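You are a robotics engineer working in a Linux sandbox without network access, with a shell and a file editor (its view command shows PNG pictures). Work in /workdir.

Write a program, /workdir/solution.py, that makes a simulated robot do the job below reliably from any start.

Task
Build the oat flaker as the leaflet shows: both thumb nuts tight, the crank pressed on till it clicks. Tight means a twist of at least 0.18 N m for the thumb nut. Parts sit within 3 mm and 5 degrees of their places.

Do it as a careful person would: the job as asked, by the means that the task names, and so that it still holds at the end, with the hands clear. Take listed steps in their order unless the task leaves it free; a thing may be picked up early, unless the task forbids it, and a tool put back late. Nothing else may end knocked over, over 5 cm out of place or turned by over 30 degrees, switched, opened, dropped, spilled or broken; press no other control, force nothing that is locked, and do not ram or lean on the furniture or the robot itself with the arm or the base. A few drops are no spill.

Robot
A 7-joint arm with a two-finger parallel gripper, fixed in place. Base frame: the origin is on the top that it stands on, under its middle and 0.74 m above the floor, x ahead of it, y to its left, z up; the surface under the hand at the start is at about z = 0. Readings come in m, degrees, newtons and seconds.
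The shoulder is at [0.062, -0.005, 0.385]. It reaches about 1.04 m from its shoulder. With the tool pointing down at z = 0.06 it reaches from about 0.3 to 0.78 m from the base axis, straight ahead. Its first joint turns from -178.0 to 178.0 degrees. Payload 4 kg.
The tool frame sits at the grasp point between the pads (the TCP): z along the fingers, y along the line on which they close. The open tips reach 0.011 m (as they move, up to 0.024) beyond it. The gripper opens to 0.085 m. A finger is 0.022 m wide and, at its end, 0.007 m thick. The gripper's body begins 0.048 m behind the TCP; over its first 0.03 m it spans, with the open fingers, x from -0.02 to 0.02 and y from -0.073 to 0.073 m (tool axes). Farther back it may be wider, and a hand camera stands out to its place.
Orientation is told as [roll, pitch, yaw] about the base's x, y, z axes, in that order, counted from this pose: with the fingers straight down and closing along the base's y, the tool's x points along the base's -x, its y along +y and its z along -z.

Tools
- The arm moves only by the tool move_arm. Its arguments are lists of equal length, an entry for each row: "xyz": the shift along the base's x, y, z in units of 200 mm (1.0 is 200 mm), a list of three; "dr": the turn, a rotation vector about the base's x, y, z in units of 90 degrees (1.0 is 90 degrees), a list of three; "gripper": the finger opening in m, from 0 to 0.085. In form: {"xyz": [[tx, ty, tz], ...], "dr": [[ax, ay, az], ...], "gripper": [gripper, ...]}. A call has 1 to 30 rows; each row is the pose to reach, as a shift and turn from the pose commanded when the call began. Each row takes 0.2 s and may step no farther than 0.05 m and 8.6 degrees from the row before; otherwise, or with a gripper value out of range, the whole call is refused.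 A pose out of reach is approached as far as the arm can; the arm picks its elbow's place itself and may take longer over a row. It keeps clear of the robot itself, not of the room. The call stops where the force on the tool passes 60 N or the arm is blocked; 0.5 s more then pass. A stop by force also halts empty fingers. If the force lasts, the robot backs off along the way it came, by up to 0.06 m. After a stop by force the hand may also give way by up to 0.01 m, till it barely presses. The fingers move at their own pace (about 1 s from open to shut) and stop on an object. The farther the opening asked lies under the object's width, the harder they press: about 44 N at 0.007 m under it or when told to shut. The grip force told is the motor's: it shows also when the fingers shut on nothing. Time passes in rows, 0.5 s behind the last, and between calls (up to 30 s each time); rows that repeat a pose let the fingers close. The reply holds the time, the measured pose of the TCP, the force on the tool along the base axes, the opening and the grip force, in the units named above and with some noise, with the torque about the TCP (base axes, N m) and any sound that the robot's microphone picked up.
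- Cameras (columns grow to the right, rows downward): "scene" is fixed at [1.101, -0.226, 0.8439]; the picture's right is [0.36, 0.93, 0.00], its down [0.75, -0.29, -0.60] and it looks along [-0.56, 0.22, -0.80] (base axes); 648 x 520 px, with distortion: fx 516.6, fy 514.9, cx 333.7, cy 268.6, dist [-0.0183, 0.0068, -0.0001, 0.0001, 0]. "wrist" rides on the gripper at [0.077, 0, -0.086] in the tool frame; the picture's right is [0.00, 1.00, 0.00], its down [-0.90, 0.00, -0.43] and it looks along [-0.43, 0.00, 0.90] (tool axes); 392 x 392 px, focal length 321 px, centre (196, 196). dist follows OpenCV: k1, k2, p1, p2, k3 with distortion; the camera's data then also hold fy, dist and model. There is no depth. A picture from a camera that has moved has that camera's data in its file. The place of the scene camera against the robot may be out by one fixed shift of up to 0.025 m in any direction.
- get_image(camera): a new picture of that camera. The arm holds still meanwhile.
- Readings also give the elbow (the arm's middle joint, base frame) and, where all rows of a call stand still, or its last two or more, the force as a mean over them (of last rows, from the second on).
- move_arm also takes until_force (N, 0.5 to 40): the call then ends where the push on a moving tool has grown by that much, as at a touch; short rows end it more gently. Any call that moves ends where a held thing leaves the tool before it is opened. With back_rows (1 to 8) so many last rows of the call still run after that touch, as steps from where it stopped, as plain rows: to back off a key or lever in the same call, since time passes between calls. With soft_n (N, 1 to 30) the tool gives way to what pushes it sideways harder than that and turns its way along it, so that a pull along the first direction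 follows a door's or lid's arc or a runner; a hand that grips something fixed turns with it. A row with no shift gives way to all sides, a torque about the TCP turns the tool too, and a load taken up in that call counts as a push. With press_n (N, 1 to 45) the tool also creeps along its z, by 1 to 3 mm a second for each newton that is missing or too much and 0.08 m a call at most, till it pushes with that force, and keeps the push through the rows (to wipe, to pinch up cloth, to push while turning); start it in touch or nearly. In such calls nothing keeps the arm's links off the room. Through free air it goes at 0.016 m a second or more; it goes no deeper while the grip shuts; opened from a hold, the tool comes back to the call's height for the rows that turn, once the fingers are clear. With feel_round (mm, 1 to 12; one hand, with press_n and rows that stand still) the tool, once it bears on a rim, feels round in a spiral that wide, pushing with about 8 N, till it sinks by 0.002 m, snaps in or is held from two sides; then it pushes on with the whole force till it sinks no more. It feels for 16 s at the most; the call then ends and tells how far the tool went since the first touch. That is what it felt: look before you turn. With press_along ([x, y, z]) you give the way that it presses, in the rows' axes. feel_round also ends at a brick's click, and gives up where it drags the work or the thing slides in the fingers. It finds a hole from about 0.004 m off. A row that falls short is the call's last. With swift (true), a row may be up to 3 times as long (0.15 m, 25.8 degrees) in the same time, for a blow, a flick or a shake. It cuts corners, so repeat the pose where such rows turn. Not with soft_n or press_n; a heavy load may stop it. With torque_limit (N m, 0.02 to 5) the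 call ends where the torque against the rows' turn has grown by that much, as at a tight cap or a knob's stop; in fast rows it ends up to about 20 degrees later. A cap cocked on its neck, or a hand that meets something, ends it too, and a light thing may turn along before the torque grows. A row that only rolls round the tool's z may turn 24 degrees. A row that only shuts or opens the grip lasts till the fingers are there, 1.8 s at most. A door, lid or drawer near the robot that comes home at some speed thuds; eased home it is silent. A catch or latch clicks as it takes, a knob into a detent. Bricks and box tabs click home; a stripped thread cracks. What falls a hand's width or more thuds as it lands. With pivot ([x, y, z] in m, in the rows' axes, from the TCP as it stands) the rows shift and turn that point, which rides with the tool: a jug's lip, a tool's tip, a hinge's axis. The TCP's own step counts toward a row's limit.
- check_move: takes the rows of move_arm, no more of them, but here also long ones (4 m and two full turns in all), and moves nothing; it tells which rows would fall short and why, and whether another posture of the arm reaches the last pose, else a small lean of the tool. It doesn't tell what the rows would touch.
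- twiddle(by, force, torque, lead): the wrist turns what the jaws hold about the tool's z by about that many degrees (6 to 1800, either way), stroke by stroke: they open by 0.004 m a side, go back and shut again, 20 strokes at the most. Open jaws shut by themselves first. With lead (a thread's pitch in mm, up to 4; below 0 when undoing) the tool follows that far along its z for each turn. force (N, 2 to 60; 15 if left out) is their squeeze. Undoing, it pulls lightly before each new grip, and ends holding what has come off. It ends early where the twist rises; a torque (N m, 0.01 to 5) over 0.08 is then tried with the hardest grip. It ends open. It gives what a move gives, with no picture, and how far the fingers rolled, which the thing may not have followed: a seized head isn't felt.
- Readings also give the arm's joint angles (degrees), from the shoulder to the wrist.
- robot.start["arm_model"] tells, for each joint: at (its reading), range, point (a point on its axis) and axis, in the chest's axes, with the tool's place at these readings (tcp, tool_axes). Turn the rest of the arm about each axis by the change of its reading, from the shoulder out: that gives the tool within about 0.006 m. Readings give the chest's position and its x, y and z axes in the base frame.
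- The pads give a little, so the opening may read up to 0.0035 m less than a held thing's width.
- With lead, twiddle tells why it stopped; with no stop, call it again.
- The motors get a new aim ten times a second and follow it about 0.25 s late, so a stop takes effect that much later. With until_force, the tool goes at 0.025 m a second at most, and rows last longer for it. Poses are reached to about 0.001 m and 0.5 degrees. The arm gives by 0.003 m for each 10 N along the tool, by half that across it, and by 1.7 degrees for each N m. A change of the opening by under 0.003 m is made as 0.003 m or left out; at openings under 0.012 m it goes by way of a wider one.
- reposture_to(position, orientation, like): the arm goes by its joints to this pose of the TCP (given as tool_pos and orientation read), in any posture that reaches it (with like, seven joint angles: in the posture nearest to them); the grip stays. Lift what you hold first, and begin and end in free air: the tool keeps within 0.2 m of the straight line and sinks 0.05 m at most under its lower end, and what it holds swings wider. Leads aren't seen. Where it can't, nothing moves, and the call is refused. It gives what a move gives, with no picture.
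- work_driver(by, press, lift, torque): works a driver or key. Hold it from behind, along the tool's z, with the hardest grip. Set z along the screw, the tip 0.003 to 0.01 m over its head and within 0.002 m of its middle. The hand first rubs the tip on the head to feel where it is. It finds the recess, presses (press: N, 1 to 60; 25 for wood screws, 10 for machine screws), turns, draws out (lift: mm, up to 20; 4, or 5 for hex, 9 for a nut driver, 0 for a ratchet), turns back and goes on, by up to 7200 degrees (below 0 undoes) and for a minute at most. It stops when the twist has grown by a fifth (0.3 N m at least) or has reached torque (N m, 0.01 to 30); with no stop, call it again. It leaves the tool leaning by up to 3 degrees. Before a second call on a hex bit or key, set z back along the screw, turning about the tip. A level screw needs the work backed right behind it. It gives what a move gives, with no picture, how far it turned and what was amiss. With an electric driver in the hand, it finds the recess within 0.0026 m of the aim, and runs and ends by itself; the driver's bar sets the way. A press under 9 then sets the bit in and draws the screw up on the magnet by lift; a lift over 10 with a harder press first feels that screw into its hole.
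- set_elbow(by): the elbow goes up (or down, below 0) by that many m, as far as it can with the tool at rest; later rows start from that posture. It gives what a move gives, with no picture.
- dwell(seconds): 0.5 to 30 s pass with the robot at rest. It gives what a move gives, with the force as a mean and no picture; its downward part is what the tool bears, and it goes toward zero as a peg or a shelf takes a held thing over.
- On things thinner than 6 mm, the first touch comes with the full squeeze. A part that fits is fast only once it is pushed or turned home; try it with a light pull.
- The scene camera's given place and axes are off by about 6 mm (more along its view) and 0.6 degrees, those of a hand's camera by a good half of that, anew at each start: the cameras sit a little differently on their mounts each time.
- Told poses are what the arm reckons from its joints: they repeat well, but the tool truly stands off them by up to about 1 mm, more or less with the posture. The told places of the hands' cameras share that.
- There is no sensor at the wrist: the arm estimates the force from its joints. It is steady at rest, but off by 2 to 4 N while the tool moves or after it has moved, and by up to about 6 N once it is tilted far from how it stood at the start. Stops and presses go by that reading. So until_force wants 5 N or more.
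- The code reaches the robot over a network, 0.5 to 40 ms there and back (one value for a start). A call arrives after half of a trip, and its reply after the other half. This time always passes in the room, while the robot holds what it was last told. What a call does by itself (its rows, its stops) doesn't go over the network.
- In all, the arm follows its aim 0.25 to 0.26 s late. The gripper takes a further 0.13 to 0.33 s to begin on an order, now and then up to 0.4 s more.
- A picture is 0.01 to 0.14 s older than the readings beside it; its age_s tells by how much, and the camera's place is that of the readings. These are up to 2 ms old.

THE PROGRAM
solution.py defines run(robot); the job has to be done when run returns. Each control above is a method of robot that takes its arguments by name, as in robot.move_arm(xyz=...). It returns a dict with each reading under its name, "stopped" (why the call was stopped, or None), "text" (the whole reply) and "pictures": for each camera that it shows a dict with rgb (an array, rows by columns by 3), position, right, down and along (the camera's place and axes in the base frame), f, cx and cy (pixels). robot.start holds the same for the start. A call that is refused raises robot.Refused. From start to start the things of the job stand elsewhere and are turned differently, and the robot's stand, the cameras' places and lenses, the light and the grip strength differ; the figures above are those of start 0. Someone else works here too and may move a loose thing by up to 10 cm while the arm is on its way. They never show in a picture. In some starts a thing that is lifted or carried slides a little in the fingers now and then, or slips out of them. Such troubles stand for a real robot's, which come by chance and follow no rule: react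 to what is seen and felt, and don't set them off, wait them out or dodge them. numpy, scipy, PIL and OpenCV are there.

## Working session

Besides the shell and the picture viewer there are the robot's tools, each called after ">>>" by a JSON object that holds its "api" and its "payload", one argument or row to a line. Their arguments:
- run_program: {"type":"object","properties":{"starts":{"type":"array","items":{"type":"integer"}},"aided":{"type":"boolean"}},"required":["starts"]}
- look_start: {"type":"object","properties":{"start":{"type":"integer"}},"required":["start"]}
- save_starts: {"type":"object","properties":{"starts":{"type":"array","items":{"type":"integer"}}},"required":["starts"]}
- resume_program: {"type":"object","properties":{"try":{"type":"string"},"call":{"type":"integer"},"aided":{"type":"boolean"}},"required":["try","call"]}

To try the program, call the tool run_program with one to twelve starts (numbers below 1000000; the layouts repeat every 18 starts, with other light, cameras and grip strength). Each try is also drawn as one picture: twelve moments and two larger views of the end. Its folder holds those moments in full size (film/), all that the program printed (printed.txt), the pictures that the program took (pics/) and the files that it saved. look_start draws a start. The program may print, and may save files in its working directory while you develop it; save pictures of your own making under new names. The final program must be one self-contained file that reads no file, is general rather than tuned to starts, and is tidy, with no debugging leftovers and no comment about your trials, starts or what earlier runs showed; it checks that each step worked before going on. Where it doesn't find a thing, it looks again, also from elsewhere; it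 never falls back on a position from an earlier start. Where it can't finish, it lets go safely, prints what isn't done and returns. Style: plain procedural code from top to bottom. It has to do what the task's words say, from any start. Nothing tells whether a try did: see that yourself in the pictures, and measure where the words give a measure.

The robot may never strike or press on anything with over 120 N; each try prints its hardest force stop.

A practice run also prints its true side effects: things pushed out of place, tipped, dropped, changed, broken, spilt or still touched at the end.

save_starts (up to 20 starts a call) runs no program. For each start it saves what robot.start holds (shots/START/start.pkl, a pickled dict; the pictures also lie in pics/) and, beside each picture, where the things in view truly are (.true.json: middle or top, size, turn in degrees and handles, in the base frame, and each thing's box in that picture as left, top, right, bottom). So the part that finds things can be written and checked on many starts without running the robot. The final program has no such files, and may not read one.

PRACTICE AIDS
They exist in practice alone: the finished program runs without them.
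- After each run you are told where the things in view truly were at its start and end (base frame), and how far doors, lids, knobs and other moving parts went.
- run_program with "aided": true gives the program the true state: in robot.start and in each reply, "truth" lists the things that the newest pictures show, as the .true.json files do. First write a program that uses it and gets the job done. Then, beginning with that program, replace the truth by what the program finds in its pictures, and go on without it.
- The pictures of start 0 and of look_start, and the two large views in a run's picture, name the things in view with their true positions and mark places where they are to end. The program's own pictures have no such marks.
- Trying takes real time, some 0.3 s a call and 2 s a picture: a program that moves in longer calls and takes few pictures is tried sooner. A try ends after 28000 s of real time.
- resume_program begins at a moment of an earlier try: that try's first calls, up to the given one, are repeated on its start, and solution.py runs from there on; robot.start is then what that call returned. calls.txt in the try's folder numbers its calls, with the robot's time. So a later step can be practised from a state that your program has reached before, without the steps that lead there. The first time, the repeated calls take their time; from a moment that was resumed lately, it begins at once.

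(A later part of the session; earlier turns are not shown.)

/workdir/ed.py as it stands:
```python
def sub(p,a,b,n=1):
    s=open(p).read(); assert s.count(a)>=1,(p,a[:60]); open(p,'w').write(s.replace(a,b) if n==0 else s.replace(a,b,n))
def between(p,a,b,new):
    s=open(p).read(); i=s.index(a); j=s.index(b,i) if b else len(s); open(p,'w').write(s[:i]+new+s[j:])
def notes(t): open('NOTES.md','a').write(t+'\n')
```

>>> {"api": "run_program", "payload": {
  "starts": [161,149,144,147,148,153,155,158,145,151,152,156]
}}

```text
start 161: the program ran to its end; ended at 1344 s after 566 calls; force stops 0; side effects: none; picture: runs/037_start161/film.png
truly, at the start (base frame, m): flaker frame middle [0.586, -0.09, 0.076], turned -36.0 degrees; flake scoop middle [0.812, -0.38, 0.032], turned 132.0 degrees; bearing bar middle [0.654, -0.166, 0.025], turned 132.0 degrees; keeper bar middle [0.689, -0.204, 0.02], turned 132.0 degrees; bearing bar middle [0.502, -0.24, 0.025], turned 48.0 degrees; keeper bar middle [0.422, 0.151, 0.02], turned -145.0 degrees; drive roller middle [0.353, 0.119, 0.029], turned 42.0 degrees; idle roller middle [0.731, -0.298, 0.029], turned 42.0 degrees; bridge plate middle [0.613, -0.284, 0.026], turned 132.0 degrees; hopper middle [0.373, -0.017, 0.047], turned 4.0 degrees; hopper lid middle [0.248, 0.005, 0.025], turned -52.0 degrees; thumb nut middle [0.799, -0.232, 0.021], turned 80.0 degrees; thumb nut middle [0.412, -0.099, 0.021], turned 106.0 degrees; crank handle middle [0.243, 0.132, 0.024], turned -138.0 degrees
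truly, at the end (base frame, m): flaker frame middle [0.586, -0.09, 0.076], turned -36.0 degrees; flake scoop middle [0.577, -0.103, 0.048], turned -36.0 degrees; bearing bar middle [0.621, -0.114, 0.095], turned 144.0 degrees; keeper bar middle [0.621, -0.114, 0.112], turned 144.0 degrees; bearing bar middle [0.552, -0.065, 0.095], turned 144.0 degrees; keeper bar middle [0.552, -0.065, 0.112], turned -36.0 degrees; drive roller middle [0.588, -0.11, 0.101], turned -126.0 degrees; idle roller middle [0.597, -0.078, 0.101], turned 54.0 degrees; bridge plate middle [0.585, -0.09, 0.122], turned 144.0 degrees; hopper middle [0.586, -0.09, 0.151], turned -6.0 degrees; hopper lid middle [0.586, -0.09, 0.193], turned 1.0 degrees; thumb nut middle [0.62, -0.114, 0.133], turned 97.0 degrees; thumb nut middle [0.552, -0.065, 0.133], turned 114.0 degrees; crank handle middle [0.65, -0.156, 0.076], turned -136.0 degrees
The oat flaker is built.

start 149: the program ran to its end; ended at 2109 s after 911 calls; force stops 0; side effects: none; picture: runs/037_start149/film.png
truly, at the start (base frame, m): flaker frame middle [0.389, 0.298, 0.076], turned -23.0 degrees; flake scoop middle [0.428, -0.09, 0.032], turned 90.0 degrees; bearing bar middle [0.509, 0.002, 0.025], turned 79.0 degrees; keeper bar middle [0.529, 0.134, 0.018], turned -123.0 degrees; bearing bar middle [0.532, 0.553, 0.022], turned 91.0 degrees; keeper bar middle [0.397, 0.749, 0.008], turned 4.0 degrees; drive roller middle [0.423, 0.588, 0.029], turned 0.0 degrees; idle roller middle [0.423, 0.025, 0.029], turned 0.0 degrees; bridge plate middle [0.345, 0.115, 0.026], turned 90.0 degrees; hopper middle [0.299, 0.443, 0.047], turned 98.0 degrees; hopper lid middle [0.3, 0.59, 0.03], turned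 -77.0 degrees; thumb nut middle [0.333, -0.072, 0.021], turned -47.0 degrees; thumb nut middle [0.265, 0.523, 0.013], turned -94.0 degrees; crank handle middle [0.35, 0.671, 0.024], turned 180.0 degrees; flaker leaflet middle [0.132, 0.373, 0.133], turned 95.0 degrees
truly, at the end (base frame, m): flaker frame middle [0.389, 0.298, 0.076], turned -23.0 degrees; flake scoop middle [0.382, 0.286, 0.048], turned -23.0 degrees; bearing bar middle [0.428, 0.282, 0.095], turned 157.0 degrees; keeper bar middle [0.35, 0.315, 0.112], turned -24.0 degrees; bearing bar middle [0.351, 0.315, 0.095], turned 157.0 degrees; keeper bar middle [0.427, 0.281, 0.112], turned 157.0 degrees; drive roller middle [0.395, 0.279, 0.101], turned -113.0 degrees; idle roller middle [0.396, 0.313, 0.101], turned -114.0 degrees; bridge plate middle [0.389, 0.298, 0.122], turned -24.0 degrees; hopper middle [0.39, 0.299, 0.151], turned 74.0 degrees; hopper lid middle [0.39, 0.299, 0.193], turned -115.0 degrees; thumb nut middle [0.427, 0.281, 0.133], turned 110.0 degrees; thumb nut middle [0.35, 0.314, 0.133], turned -170.0 degrees; crank handle middle [0.467, 0.25, 0.076], turned 67.0 degrees; flaker leaflet middle [0.132, 0.373, 0.133], turned 95.0 degrees
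The keeper has slipped out of the fingers.
The bridge has slipped out of the fingers.
The bridge has slipped out of the fingers.
The nut has slipped out of the fingers.
The oat flaker is built.

start 144: the program ran to its end; ended at 1657 s after 696 calls; force stops 0; side effects: none; picture: runs/037_start144/film.png
truly, at the start (base frame, m): flaker frame middle [0.548, -0.018, 0.076], turned 135.0 degrees; flake scoop middle [0.826, -0.291, 0.032], turned 135.0 degrees; bearing bar middle [0.588, 0.127, 0.008], turned -133.0 degrees; keeper bar middle [0.733, -0.327, 0.02], turned -158.0 degrees; bearing bar middle [0.461, 0.096, 0.025], turned -20.0 degrees; keeper bar middle [0.735, -0.063, 0.019], turned 124.0 degrees; drive roller middle [0.343, 0.185, 0.029], turned 45.0 degrees; idle roller middle [0.741, -0.213, 0.029], turned 45.0 degrees; bridge plate middle [0.622, -0.205, 0.026], turned 135.0 degrees; hopper middle [0.365, -0.081, 0.031], turned 18.0 degrees; hopper lid middle [0.311, 0.048, 0.03], turned 131.0 degrees; thumb nut middle [0.631, 0.049, 0.01], turned -113.0 degrees; thumb nut middle [0.415, 0.03, 0.021], turned -144.0 degrees; crank handle middle [0.232, 0.192, 0.024], turned -135.0 degrees; flaker leaflet middle [0.345, -0.248, 0.133], turned 132.0 degrees; flaker board middle [0.53, -0.035, 0.011], turned 135.0 degrees
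truly, at the end (base frame, m): flaker frame middle [0.548, -0.018, 0.076], turned 135.0 degrees; flake scoop middle [0.56, -0.007, 0.048], turned 135.0 degrees; bearing bar middle [0.577, -0.048, 0.095], turned -45.0 degrees; keeper bar middle [0.519, 0.012, 0.112], turned -45.0 degrees; bearing bar middle [0.518, 0.011, 0.095], turned -45.0 degrees; keeper bar middle [0.578, -0.048, 0.112], turned 135.0 degrees; drive roller middle [0.55, 0.002, 0.101], turned 45.0 degrees; idle roller middle [0.536, -0.029, 0.101], turned 45.0 degrees; bridge plate middle [0.548, -0.019, 0.122], turned 135.0 degrees; hopper middle [0.548, -0.019, 0.151], turned 45.0 degrees; hopper lid middle [0.548, -0.019, 0.193], turned 115.0 degrees; thumb nut middle [0.578, -0.048, 0.133], turned 75.0 degrees; thumb nut middle [0.519, 0.012, 0.133], turned -174.0 degrees; crank handle middle [0.494, 0.055, 0.076], turned -135.0 degrees; flaker board middle [0.53, -0.035, 0.011], turned 135.0 degrees
The oat flaker is built.

start 147: the program ran to its end; ended at 1502 s after 630 calls; force stops 0; side effects: none; picture: runs/037_start147/film.png
truly, at the start (base frame, m): flaker frame middle [0.447, 0.354, 0.076], turned 166.0 degrees; flake scoop middle [0.428, -0.04, 0.032], turned 90.0 degrees; bearing bar middle [0.455, 0.225, 0.025], turned 90.0 degrees; keeper bar middle [0.313, -0.007, 0.02], turned -39.0 degrees; bearing bar middle [0.548, 0.188, 0.008], turned 176.0 degrees; keeper bar middle [0.344, 0.519, 0.02], turned -170.0 degrees; drive roller middle [0.423, 0.638, 0.029], turned 0.0 degrees; idle roller middle [0.423, 0.075, 0.029], turned 0.0 degrees; bridge plate middle [0.345, 0.165, 0.026], turned 90.0 degrees; hopper middle [0.311, 0.347, 0.047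], turned 64.0 degrees; hopper lid middle [0.493, 0.674, 0.03], turned -179.0 degrees; thumb nut middle [0.413, 0.188, 0.021], turned 15.0 degrees; thumb nut middle [0.265, 0.559, 0.013], turned -91.0 degrees; crank handle middle [0.35, 0.721, 0.024], turned 180.0 degrees; flaker leaflet middle [0.127, 0.353, 0.133], turned 94.0 degrees
truly, at the end (base frame, m): flaker frame middle [0.447, 0.354, 0.076], turned 166.0 degrees; flake scoop middle [0.453, 0.368, 0.048], turned 165.0 degrees; bearing bar middle [0.407, 0.365, 0.095], turned 166.0 degrees; keeper bar middle [0.489, 0.343, 0.112], turned -14.0 degrees; bearing bar middle [0.489, 0.344, 0.095], turned 166.0 degrees; keeper bar middle [0.407, 0.364, 0.112], turned 165.0 degrees; drive roller middle [0.439, 0.373, 0.101], turned 76.0 degrees; bridge plate middle [0.447, 0.354, 0.122], turned -14.0 degrees; hopper middle [0.448, 0.355, 0.151], turned 56.0 degrees; hopper lid middle [0.448, 0.356, 0.193], turned 165.0 degrees; thumb nut middle [0.407, 0.364, 0.133], turned 22.0 degrees; thumb nut middle [0.488, 0.343, 0.133], turned 114.0 degrees; crank handle middle [0.364, 0.39, 0.076], turned -104.0 degrees; flaker leaflet middle [0.127, 0.353, 0.133], turned 94.0 degrees
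The oat flaker is built.

start 148: the program ran to its end; ended at 1540 s after 649 calls; force stops 0; side effects: none; picture: runs/037_start148/film.png
truly, at the start (base frame, m): flaker frame middle [0.59, 0.02, 0.075], turned 150.0 degrees; flake scoop middle [0.275, -0.19, 0.032], turned 45.0 degrees; bearing bar middle [0.459, -0.104, 0.025], turned 165.0 degrees; keeper bar middle [0.351, 0.091, 0.02], turned 153.0 degrees; bearing bar middle [0.668, 0.36, 0.025], turned 86.0 degrees; keeper bar middle [0.672, 0.197, 0.02], turned -72.0 degrees; drive roller middle [0.75, 0.293, 0.029], turned -45.0 degrees; idle roller middle [0.352, -0.105, 0.029], turned -45.0 degrees; bridge plate middle [0.361, 0.014, 0.026], turned 45.0 degrees; hopper middle [0.57, 0.294, 0.047], turned -38.0 degrees; hopper lid middle [0.852, 0.272, 0.03], turned -118.0 degrees; thumb nut middle [0.333, -0.255, 0.021], turned 121.0 degrees; thumb nut middle [0.55, 0.156, 0.021], turned 172.0 degrees; crank handle middle [0.758, 0.404, 0.024], turned 135.0 degrees; flaker leaflet middle [0.305, 0.276, 0.133], turned 49.0 degrees; flaker board middle [0.53, 0.106, 0.011], turned 45.0 degrees
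truly, at the end (base frame, m): flaker frame middle [0.565, 0.048, 0.076], turned 152.0 degrees; flake scoop middle [0.574, 0.06, 0.048], turned 152.0 degrees; bearing bar middle [0.528, 0.067, 0.095], turned -28.0 degrees; keeper bar middle [0.527, 0.067, 0.112], turned 152.0 degrees; bearing bar middle [0.602, 0.028, 0.095], turned 152.0 degrees; keeper bar middle [0.603, 0.028, 0.112], turned -28.0 degrees; drive roller middle [0.561, 0.067, 0.101], turned 62.0 degrees; bridge plate middle [0.565, 0.048, 0.122], turned -27.0 degrees; hopper middle [0.565, 0.049, 0.151], turned -70.0 degrees; hopper lid middle [0.564, 0.049, 0.193], turned -130.0 degrees; thumb nut middle [0.528, 0.067, 0.133], turned 153.0 degrees; thumb nut middle [0.602, 0.028, 0.133], turned 91.0 degrees; crank handle middle [0.493, 0.102, 0.076], turned -118.0 degrees; flaker leaflet middle [0.305, 0.276, 0.133], turned 49.0 degrees; flaker board middle [0.53, 0.106, 0.011], turned 45.0 degrees
The keeper has slipped out of the fingers.
The oat flaker is built.

start 153: the program ran to its end; ended at 1326 s after 558 calls; force stops 0; side effects: none; picture: runs/037_start153/film.png
truly, at the start (base frame, m): flaker frame middle [0.46, -0.01, 0.076], turned -119.0 degrees; flake scoop middle [0.213, -0.19, 0.032], turned 46.0 degrees; bearing bar middle [0.617, 0.14, 0.025], turned 171.0 degrees; keeper bar middle [0.343, 0.118, 0.02], turned -172.0 degrees; bearing bar middle [0.421, 0.189, 0.025], turned -84.0 degrees; keeper bar middle [0.71, 0.218, 0.02], turned -166.0 degrees; drive roller middle [0.682, 0.3, 0.029], turned -44.0 degrees; idle roller middle [0.29, -0.104, 0.029], turned -44.0 degrees; bridge plate middle [0.296, 0.015, 0.026], turned 46.0 degrees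; hopper middle [0.486, 0.268, 0.047], turned 128.0 degrees; hopper lid middle [0.556, 0.396, 0.024], turned 106.0 degrees; thumb nut middle [0.562, 0.047, 0.021], turned -134.0 degrees; thumb nut middle [0.738, 0.279, 0.021], turned -144.0 degrees; crank handle middle [0.688, 0.411, 0.024], turned 136.0 degrees; flaker board middle [0.465, 0.11, 0.011], turned 46.0 degrees
truly, at the end (base frame, m): flaker frame middle [0.46, -0.01, 0.076], turned -118.0 degrees; flake scoop middle [0.447, -0.002, 0.048], turned -119.0 degrees; bearing bar middle [0.44, -0.046, 0.095], turned 62.0 degrees; keeper bar middle [0.44, -0.047, 0.112], turned 62.0 degrees; bearing bar middle [0.479, 0.028, 0.095], turned -118.0 degrees; keeper bar middle [0.48, 0.027, 0.112], turned 62.0 degrees; drive roller middle [0.439, -0.014, 0.101], turned 152.0 degrees; idle roller middle [0.473, -0.016, 0.101], turned -29.0 degrees; bridge plate middle [0.46, -0.009, 0.122], turned 62.0 degrees; hopper middle [0.459, -0.009, 0.151], turned 102.0 degrees; hopper lid middle [0.459, -0.009, 0.193], turned 8.0 degrees; thumb nut middle [0.44, -0.047, 0.133], turned 162.0 degrees; crank handle middle [0.404, -0.082, 0.076], turned -28.0 degrees; flaker board middle [0.465, 0.11, 0.011], turned 46.0 degrees
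The scoop has slipped out of the fingers.
The oat flaker is built.

start 155: the program ran to its end; ended at 1402 s after 594 calls; force stops 0; side effects: none; picture: runs/037_start155/film.png
truly, at the start (base frame, m): flaker frame middle [0.584, 0.023, 0.076], turned -60.0 degrees; flake scoop middle [0.823, -0.288, 0.032], turned 135.0 degrees; bearing bar middle [0.8, -0.156, 0.025], turned 149.0 degrees; keeper bar middle [0.717, -0.324, 0.02], turned -115.0 degrees; bearing bar middle [0.436, 0.096, 0.025], turned 36.0 degrees; keeper bar middle [0.361, -0.017, 0.02], turned -41.0 degrees; drive roller middle [0.339, 0.187, 0.029], turned 45.0 degrees; idle roller middle [0.738, -0.211, 0.029], turned 45.0 degrees; bridge plate middle [0.619, -0.202, 0.026], turned 135.0 degrees; hopper middle [0.499, -0.142, 0.047], turned 101.0 degrees; hopper lid middle [0.274, 0.033, 0.025], turned 29.0 degrees; thumb nut middle [0.867, -0.18, 0.013], turned -53.0 degrees; thumb nut middle [0.35, 0.251, 0.021], turned 8.0 degrees; crank handle middle [0.228, 0.194, 0.024], turned -135.0 degrees; flaker leaflet middle [0.322, -0.22, 0.133], turned 135.0 degrees; flaker board middle [0.527, -0.033, 0.011], turned 135.0 degrees
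truly, at the end (base frame, m): flaker frame middle [0.584, 0.023, 0.076], turned -60.0 degrees; flake scoop middle [0.572, 0.017, 0.048], turned -60.0 degrees; bearing bar middle [0.606, -0.013, 0.095], turned 120.0 degrees; keeper bar middle [0.606, -0.013, 0.112], turned -60.0 degrees; bearing bar middle [0.564, 0.06, 0.095], turned 120.0 degrees; keeper bar middle [0.563, 0.06, 0.112], turned -60.0 degrees; drive roller middle [0.577, 0.005, 0.101], turned -150.0 degrees; idle roller middle [0.598, 0.03, 0.101], turned 30.0 degrees; bridge plate middle [0.584, 0.024, 0.122], turned 120.0 degrees; hopper middle [0.585, 0.024, 0.151], turned 112.0 degrees; hopper lid middle [0.585, 0.025, 0.193], turned 74.0 degrees; thumb nut middle [0.563, 0.06, 0.133], turned -149.0 degrees; thumb nut middle [0.605, -0.013, 0.133], turned -44.0 degrees; crank handle middle [0.617, -0.061, 0.076], turned 30.0 degrees; flaker leaflet middle [0.322, -0.22, 0.133], turned 135.0 degrees; flaker board middle [0.527, -0.033, 0.011], turned 135.0 degrees
The oat flaker is built.

start 158: the program ran to its end; ended at 1476 s after 584 calls; force stops 0; side effects: none; picture: runs/037_start158/film.png
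truly, at the start (base frame, m): flaker frame middle [0.548, 0.088, 0.076], turned 45.0 degrees; flake scoop middle [0.218, -0.142, 0.032], turned -124.0 degrees; bearing bar middle [0.426, -0.158, 0.025], turned -45.0 degrees; keeper bar middle [0.397, 0.151, 0.019], turned 80.0 degrees; bearing bar middle [0.649, 0.161, 0.025], turned -131.0 degrees; keeper bar middle [0.748, 0.16, 0.02], turned -132.0 degrees; drive roller middle [0.75, 0.293, 0.029], turned -45.0 degrees; idle roller middle [0.352, -0.105, 0.029], turned -45.0 degrees; bridge plate middle [0.361, 0.014, 0.026], turned 45.0 degrees; hopper middle [0.531, 0.247, 0.047], turned 88.0 degrees; hopper lid middle [0.63, 0.343, 0.03], turned 71.0 degrees; thumb nut middle [0.336, -0.25, 0.021], turned 178.0 degrees; thumb nut middle [0.686, 0.223, 0.021], turned 112.0 degrees; crank handle middle [0.758, 0.404, 0.024], turned 135.0 degrees; flaker leaflet middle [0.333, 0.304, 0.133], turned 45.0 degrees
truly, at the end (base frame, m): flaker frame middle [0.548, 0.088, 0.076], turned 45.0 degrees; flake scoop middle [0.56, 0.078, 0.048], turned 45.0 degrees; bearing bar middle [0.578, 0.117, 0.095], turned -135.0 degrees; keeper bar middle [0.518, 0.059, 0.112], turned -134.0 degrees; bearing bar middle [0.518, 0.058, 0.095], turned -135.0 degrees; keeper bar middle [0.577, 0.118, 0.112], turned 45.0 degrees; drive roller middle [0.568, 0.086, 0.101], turned -45.0 degrees; idle roller middle [0.538, 0.099, 0.101], turned -46.0 degrees; bridge plate middle [0.548, 0.088, 0.122], turned 45.0 degrees; hopper middle [0.548, 0.087, 0.151], turned 72.0 degrees; hopper lid middle [0.549, 0.087, 0.193], turned 52.0 degrees; thumb nut middle [0.518, 0.059, 0.133], turned -132.0 degrees; crank handle middle [0.623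, 0.14, 0.076], turned 134.0 degrees; flaker leaflet middle [0.333, 0.304, 0.133], turned 45.0 degrees
The keeper has slipped out of the fingers.
The oat flaker is built.

start 145: the program ran to its end; ended at 1217 s after 513 calls; force stops 0; side effects: none; picture: runs/037_start145/film.png
truly, at the start (base frame, m): flaker frame middle [0.475, 0.085, 0.076], turned 44.0 degrees; flake scoop middle [0.199, -0.19, 0.032], turned 44.0 degrees; bearing bar middle [0.425, -0.071, 0.025], turned -132.0 degrees; keeper bar middle [0.42, 0.204, 0.02], turned -137.0 degrees; bearing bar middle [0.634, 0.094, 0.022], turned -165.0 degrees; keeper bar middle [0.716, 0.247, 0.02], turned -28.0 degrees; drive roller middle [0.679, 0.288, 0.029], turned -46.0 degrees; idle roller middle [0.277, -0.106, 0.029], turned -46.0 degrees; bridge plate middle [0.287, 0.013, 0.026], turned 44.0 degrees; hopper middle [0.473, 0.284, 0.047], turned 147.0 degrees; hopper lid middle [0.587, 0.349, 0.03], turned -143.0 degrees; thumb nut middle [0.316, -0.157, 0.021], turned -35.0 degrees; thumb nut middle [0.551, 0.255, 0.021], turned 166.0 degrees; crank handle middle [0.688, 0.399, 0.024], turned 134.0 degrees; flaker leaflet middle [0.288, 0.312, 0.133], turned 46.0 degrees
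truly, at the end (base frame, m): flaker frame middle [0.475, 0.085, 0.076], turned 44.0 degrees; flake scoop middle [0.486, 0.074, 0.048], turned 44.0 degrees; bearing bar middle [0.445, 0.055, 0.095], turned -135.0 degrees; keeper bar middle [0.505, 0.114, 0.112], turned -135.0 degrees; bearing bar middle [0.505, 0.115, 0.095], turned -135.0 degrees; keeper bar middle [0.445, 0.055, 0.112], turned -136.0 degrees; drive roller middle [0.495, 0.083, 0.101], turned -45.0 degrees; bridge plate middle [0.475, 0.084, 0.122], turned 44.0 degrees; hopper middle [0.475, 0.084, 0.151], turned 120.0 degrees; hopper lid middle [0.475, 0.085, 0.193], turned -162.0 degrees; thumb nut middle [0.505, 0.114, 0.133], turned 8.0 degrees; thumb nut middle [0.445, 0.056, 0.133], turned 159.0 degrees; crank handle middle [0.55, 0.136, 0.076], turned -45.0 degrees; flaker leaflet middle [0.288, 0.312, 0.133], turned 46.0 degrees
The oat flaker is built.

start 151: the program ran to its end; ended at 1616 s after 689 calls; force stops 0; side effects: none; picture: runs/037_start151/film.png
truly, at the start (base frame, m): flaker frame middle [0.48, 0.313, 0.076], turned -29.0 degrees; flake scoop middle [0.428, -0.04, 0.032], turned 90.0 degrees; bearing bar middle [0.304, 0.296, 0.025], turned -134.0 degrees; keeper bar middle [0.506, 0.13, 0.02], turned -20.0 degrees; bearing bar middle [0.285, 0.454, 0.025], turned -86.0 degrees; keeper bar middle [0.455, 0.527, 0.02], turned 90.0 degrees; drive roller middle [0.423, 0.638, 0.029], turned 0.0 degrees; idle roller middle [0.423, 0.075, 0.029], turned 0.0 degrees; bridge plate middle [0.345, 0.165, 0.026], turned 90.0 degrees; hopper middle [0.281, 0.561, 0.047], turned -69.0 degrees; hopper lid middle [0.514, 0.675, 0.03], turned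 150.0 degrees; thumb nut middle [0.534, -0.02, 0.013], turned -86.0 degrees; thumb nut middle [0.336, 0.64, 0.021], turned 85.0 degrees; crank handle middle [0.35, 0.721, 0.024], turned 180.0 degrees; flaker leaflet middle [0.119, 0.375, 0.133], turned 90.0 degrees
truly, at the end (base frame, m): flaker frame middle [0.48, 0.313, 0.076], turned -29.0 degrees; flake scoop middle [0.473, 0.301, 0.048], turned -29.0 degrees; bearing bar middle [0.518, 0.293, 0.095], turned 151.0 degrees; keeper bar middle [0.443, 0.334, 0.112], turned -28.0 degrees; bearing bar middle [0.443, 0.334, 0.095], turned -29.0 degrees; keeper bar middle [0.518, 0.293, 0.112], turned -29.0 degrees; idle roller middle [0.489, 0.327, 0.101], turned -119.0 degrees; bridge plate middle [0.48, 0.312, 0.122], turned -29.0 degrees; hopper middle [0.481, 0.313, 0.151], turned -104.0 degrees; hopper lid middle [0.482, 0.313, 0.193], turned 124.0 degrees; thumb nut middle [0.443, 0.333, 0.133], turned -42.0 degrees; thumb nut middle [0.517, 0.293, 0.133], turned 39.0 degrees; crank handle middle [0.551, 0.255, 0.076], turned -120.0 degrees; flaker leaflet middle [0.119, 0.375, 0.133], turned 90.0 degrees
The keeper has slipped out of the fingers.
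The oat flaker is built.

start 152: the program ran to its end; ended at 1366 s after 545 calls; force stops 0; side effects: none; picture: runs/037_start152/film.png
truly, at the start (base frame, m): flaker frame middle [0.452, 0.083, 0.076], turned -172.0 degrees; flake scoop middle [0.208, -0.193, 0.032], turned 44.0 degrees; bearing bar middle [0.161, -0.089, 0.025], turned 89.0 degrees; keeper bar middle [0.402, -0.073, 0.02], turned -159.0 degrees; bearing bar middle [0.564, 0.192, 0.025], turned 43.0 degrees; keeper bar middle [0.633, 0.184, 0.02], turned 44.0 degrees; drive roller middle [0.69, 0.284, 0.029], turned -46.0 degrees; idle roller middle [0.286, -0.108, 0.029], turned -46.0 degrees; bridge plate middle [0.297, 0.01, 0.026], turned 44.0 degrees; hopper middle [0.519, 0.302, 0.047], turned 112.0 degrees; hopper lid middle [0.576, 0.39, 0.025], turned -87.0 degrees; thumb nut middle [0.354, -0.174, 0.021], turned 120.0 degrees; thumb nut middle [0.792, 0.265, 0.021], turned 149.0 degrees; crank handle middle [0.699, 0.394, 0.024], turned 134.0 degrees; flaker leaflet middle [0.267, 0.305, 0.133], turned 45.0 degrees
truly, at the end (base frame, m): flaker frame middle [0.454, 0.08, 0.076], turned -175.0 degrees; flake scoop middle [0.454, 0.094, 0.048], turned -175.0 degrees; bearing bar middle [0.497, 0.084, 0.095], turned -175.0 degrees; keeper bar middle [0.496, 0.084, 0.112], turned 5.0 degrees; bearing bar middle [0.412, 0.076, 0.095], turned -175.0 degrees; keeper bar middle [0.413, 0.076, 0.112], turned -175.0 degrees; drive roller middle [0.44, 0.094, 0.101], turned -85.0 degrees; idle roller middle [0.457, 0.065, 0.101], turned -85.0 degrees; bridge plate middle [0.454, 0.08, 0.122], turned 5.0 degrees; hopper middle [0.455, 0.08, 0.151],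 turned 90.0 degrees; hopper lid middle [0.456, 0.08, 0.193], turned -180.0 degrees; thumb nut middle [0.496, 0.084, 0.133], turned 139.0 degrees; crank handle middle [0.363, 0.088, 0.076], turned -18.0 degrees; flaker leaflet middle [0.267, 0.305, 0.133], turned 45.0 degrees
The oat flaker is built.

start 156: the program ran to its end; ended at 1667 s after 697 calls; force stops 0; side effects: none; picture: runs/037_start156/film.png
truly, at the start (base frame, m): flaker frame middle [0.565, -0.077, 0.076], turned -165.0 degrees; flake scoop middle [0.812, -0.361, 0.032], turned 135.0 degrees; bearing bar middle [0.89, -0.329, 0.025], turned 49.0 degrees; keeper bar middle [0.681, -0.191, 0.02], turned 135.0 degrees; bearing bar middle [0.175, 0.028, 0.008], turned 63.0 degrees; keeper bar middle [0.433, 0.062, 0.02], turned 135.0 degrees; drive roller middle [0.332, 0.119, 0.029], turned 44.0 degrees; idle roller middle [0.727, -0.283, 0.029], turned 45.0 degrees; bridge plate middle [0.608, -0.273, 0.026], turned 135.0 degrees; hopper middle [0.422, -0.141, 0.047], turned 22.0 degrees; hopper lid middle [0.355, -0.07, 0.03], turned 24.0 degrees; thumb nut middle [0.483, -0.223, 0.021], turned -49.0 degrees; thumb nut middle [0.323, 0.225, 0.021], turned 120.0 degrees; crank handle middle [0.222, 0.127, 0.024], turned -135.0 degrees; flaker leaflet middle [0.346, -0.322, 0.133], turned 132.0 degrees; flaker board middle [0.518, -0.103, 0.011], turned 135.0 degrees
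truly, at the end (base frame, m): flaker frame middle [0.565, -0.077, 0.076], turned -165.0 degrees; flake scoop middle [0.561, -0.064, 0.048], turned -165.0 degrees; bearing bar middle [0.606, -0.066, 0.095], turned -165.0 degrees; keeper bar middle [0.524, -0.087, 0.112], turned 15.0 degrees; bearing bar middle [0.524, -0.088, 0.095], turned 15.0 degrees; keeper bar middle [0.606, -0.066, 0.112], turned 15.0 degrees; idle roller middle [0.568, -0.093, 0.101], turned 105.0 degrees; bridge plate middle [0.564, -0.077, 0.122], turned -165.0 degrees; hopper middle [0.564, -0.078, 0.151], turned 28.0 degrees; hopper lid middle [0.565, -0.078, 0.193], turned 29.0 degrees; thumb nut middle [0.524, -0.087, 0.133], turned -41.0 degrees; thumb nut middle [0.605, -0.066, 0.133], turned -169.0 degrees; crank handle middle [0.475, -0.087, 0.076], turned -75.0 degrees; flaker leaflet middle [0.346, -0.322, 0.133], turned 132.0 degrees; flaker board middle [0.518, -0.103, 0.011], turned 134.0 degrees
The bearing has slipped out of the fingers.
The nut has slipped out of the fingers.
The nut has slipped out of the fingers.
The oat flaker is built.
```

```bash
cd /workdir && python -c "
from ed import *
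notes('Run 037 (final_037 unaided): 12/12 report built, true positions OK; hidden nut 152,153,158; hidden roller 145,147,148,151,156 -> check pics. No force stops/side effects; 11 slips in 6 tries')" && cat > t60.py <<'E'
import sys,cv2,glob,numpy as np
rows=[]
for s in sys.argv[2].split(','):
    run=f'037_start{s}'
    L=[l.split() for l in open(f'runs/{run}/calls.txt') if l[0].isdigit()]
    calls=[int(l[0]) for l in L if l[3]=='get_image']
    fs=sorted(glob.glob(f'runs/{run}/pics/*_wrist.png'),key=lambda p:int(p.split('/')[-1].split('_')[0]))[1:]
    tw=[int(l[0]) for l in L if l[3]=='twiddle']
    if sys.argv[1]=='nut':
        k=next(i for i,c in enumerate(calls) if c>tw[-1]); pick=[k+1,k+2,-2,-1]
    else:
        k=next(i for i,c in enumerate(calls) if c>tw[0]); pick=[int(x)+k for x in sys.argv[3].split(',')]
    ims=[cv2.imread(fs[i]) for i in pick]
    for im,i in zip(ims,pick): cv2.putText(im,f'{s} #{calls[i]}',(5,20),0,0.7,(0,0,255),2)
    rows.append(np.hstack(ims))
cv2.imwrite('tmp/v.png',np.vstack(rows))
E
python t60.py nut 152,153,158
```

```text
(no output)
```

View /workdir/tmp/v.png

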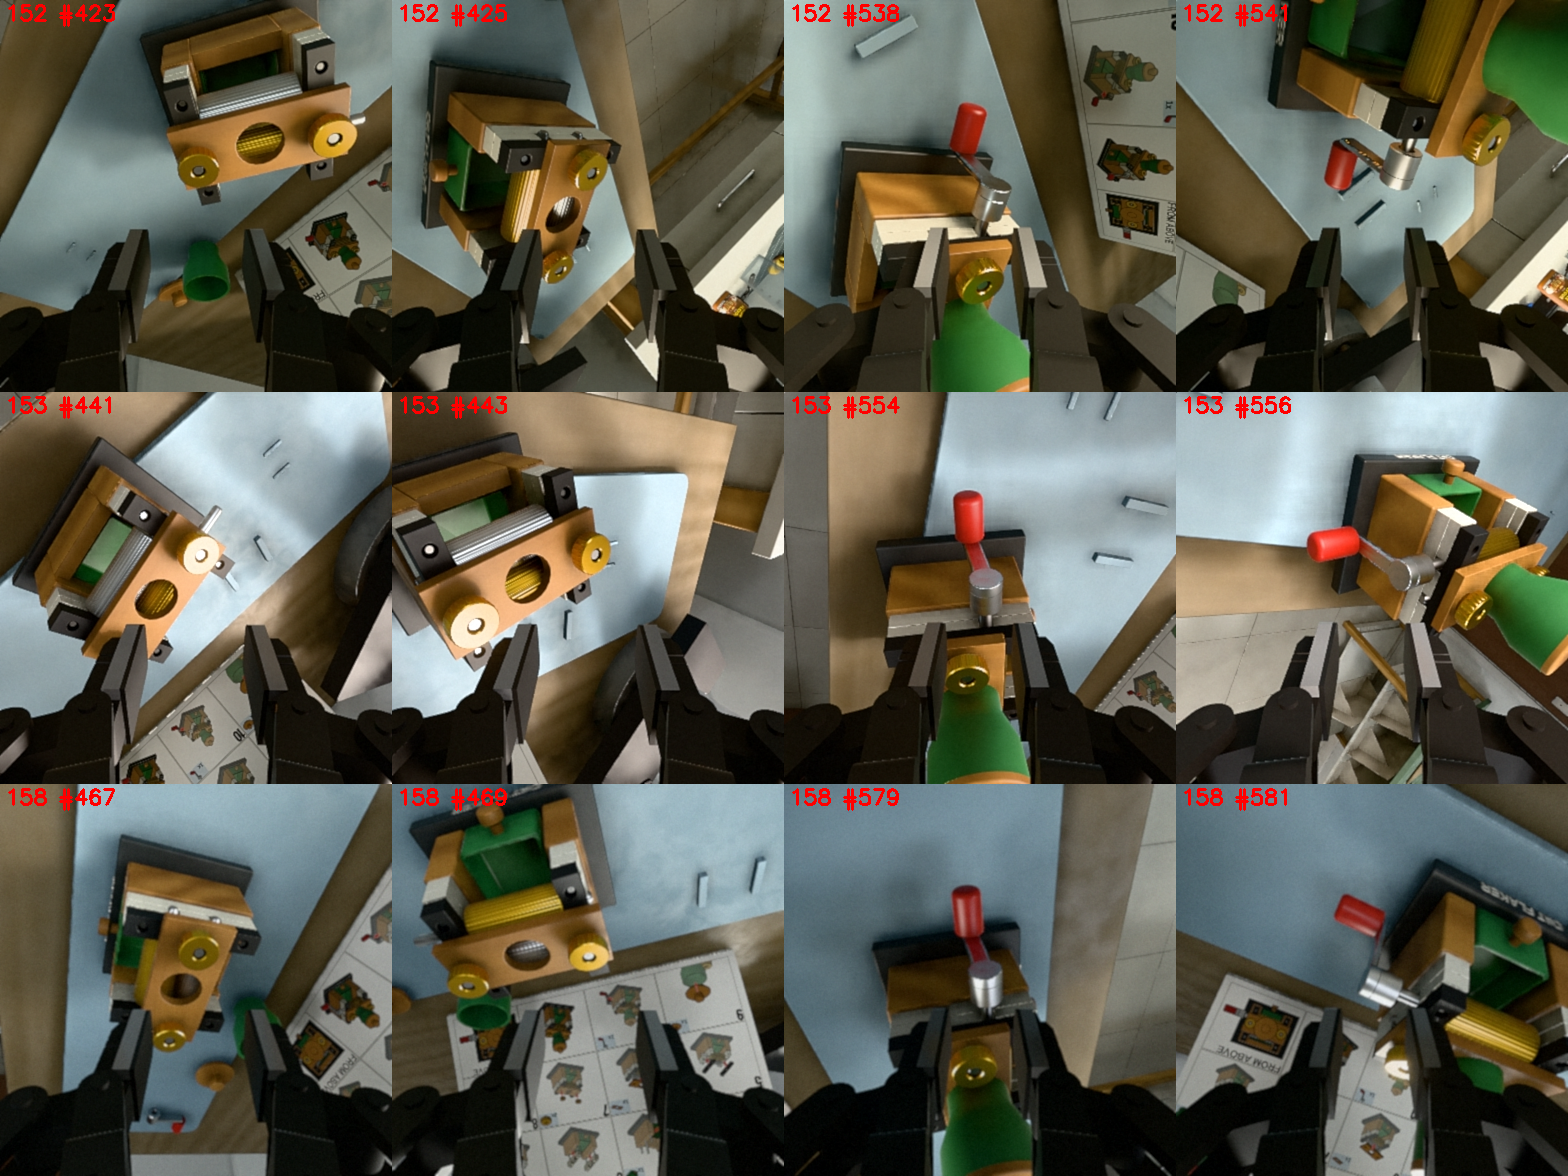

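```bash
cd /workdir && python - <<'E'
s=open('t60.py').read().replace("pick=[k+1,k+2,-2,-1]","pick=[k+1,k+2,-2,-1][:int(sys.argv[3])]").replace("cv2.imwrite('tmp/v.png',np.vstack(rows))","rows+=[rows[0]*0]*(len(rows)%2); cv2.imwrite('tmp/v.png',np.vstack([np.hstack(rows[i:i+2]) for i in range(0,len(rows),2)]))")
open('t60.py','w').write(s)
E
python t60.py nut 145,147,148,151,156 2
```

```text
(no output)
```

View /workdir/tmp/v.png

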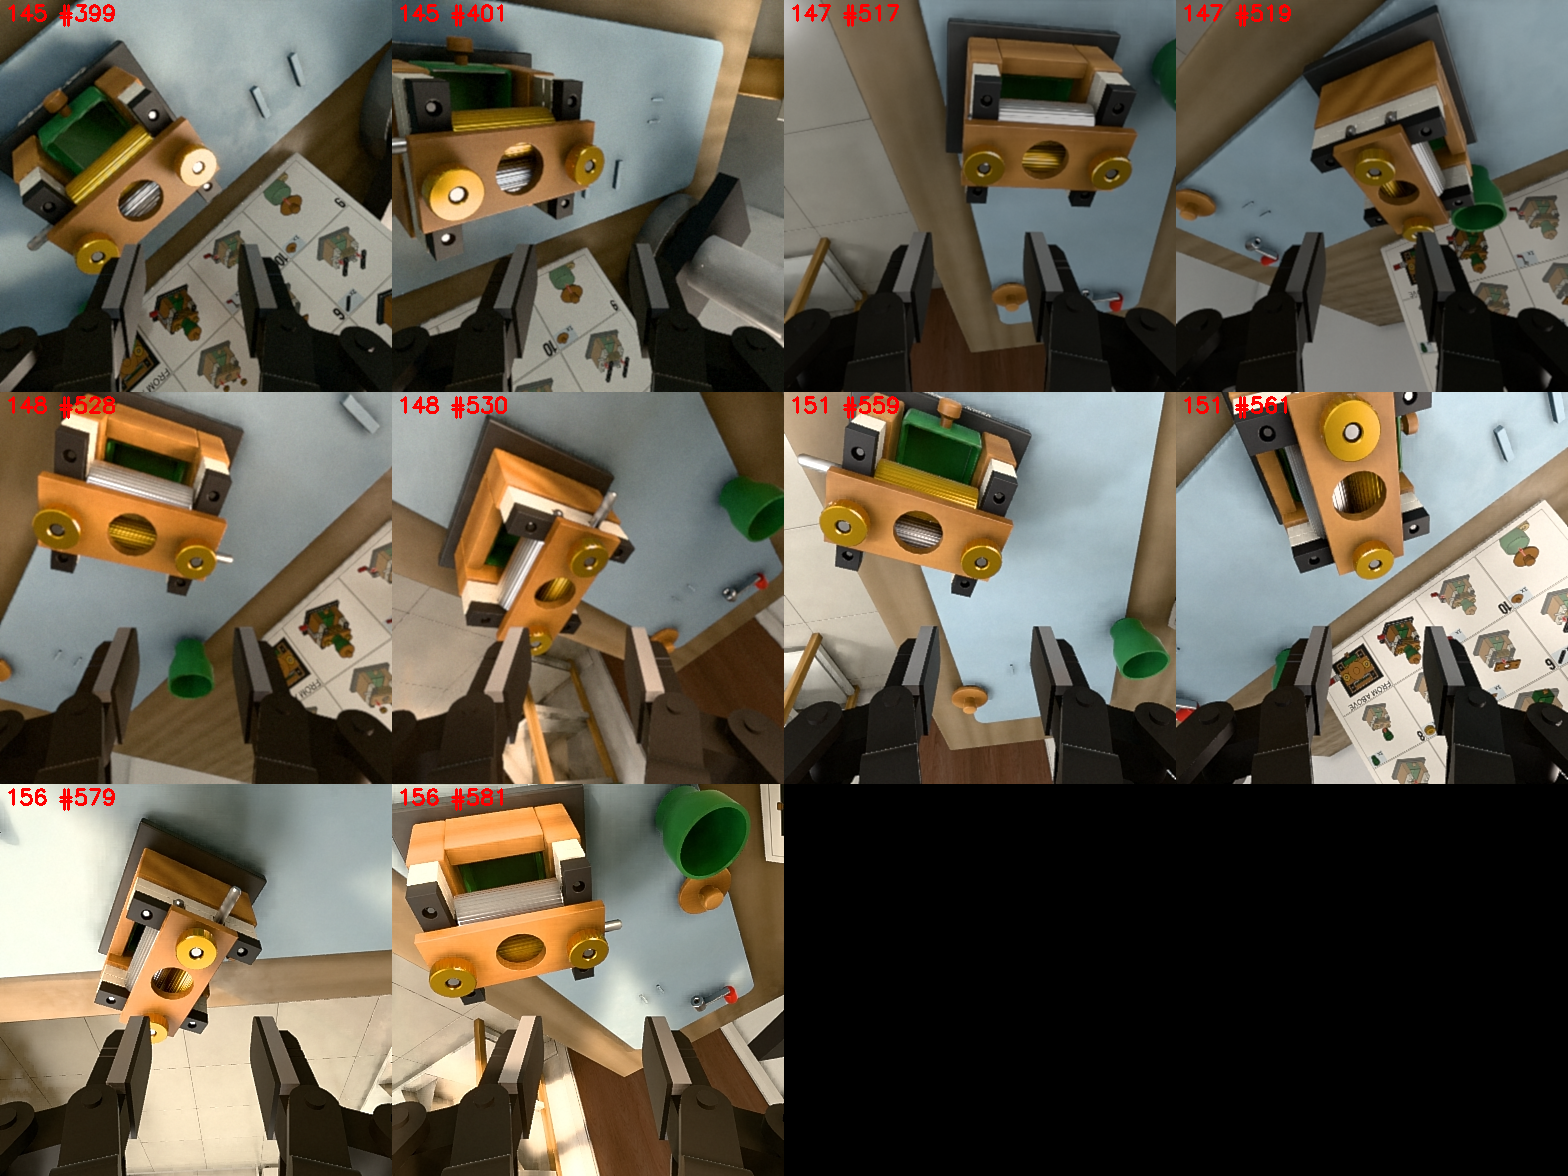

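```bash
cd /workdir && cmp solution.py runs/037_start156/solution.py && echo same as tried; grep -nE "open\(|pickle|truth|imwrite|log\(\"|TODO|debug|start [0-9]|trial" solution.py; grep -n "^import\|^from\|print(" solution.py; python - <<'E'
import ast,re
s=open('solution.py').read(); t=ast.parse(s)
names=[n.name for n in t.body if isinstance(n,(ast.FunctionDef,ast.ClassDef))]+[x.id for n in t.body if isinstance(n,ast.Assign) for x in n.targets if isinstance(x,ast.Name)]
print('unused:',[n for n in names if len(re.findall(r'\b'+n+r'\b',s))<2], 'lines',s.count('\n'),'longest',max(map(len,s.splitlines())))
E
cat runs/037_*/printed.txt | sort | uniq -c; grep -l slipped runs/037_*/printed.txt | wc -l; python -c "
from ed import *
notes('037 verified by pictures: 12/12. DONE; solution.py == tmp/final_037.py')"
```

```text
same as tried
7:import functools
8:import itertools
10:import cv2
11:import numpy as np
12:from scipy.spatial.transform import Rotation
518:        print(f"The {STATE['held']['kind']} has slipped out of the fingers.")
520:        print("The arm has met something in its way.")
2421:        print("The oat flaker is built.")
2423:        print(f"Stopped: {reason}. Not fitted:", ", ".join(name for name in ORDER if name not in STATE["seated"]))
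unused: ['run'] lines 2426 longest 120
      1 The bearing has slipped out of the fingers.
      2 The bridge has slipped out of the fingers.
      4 The keeper has slipped out of the fingers.
      3 The nut has slipped out of the fingers.
     12 The oat flaker is built.
      1 The scoop has slipped out of the fingers.
6
```

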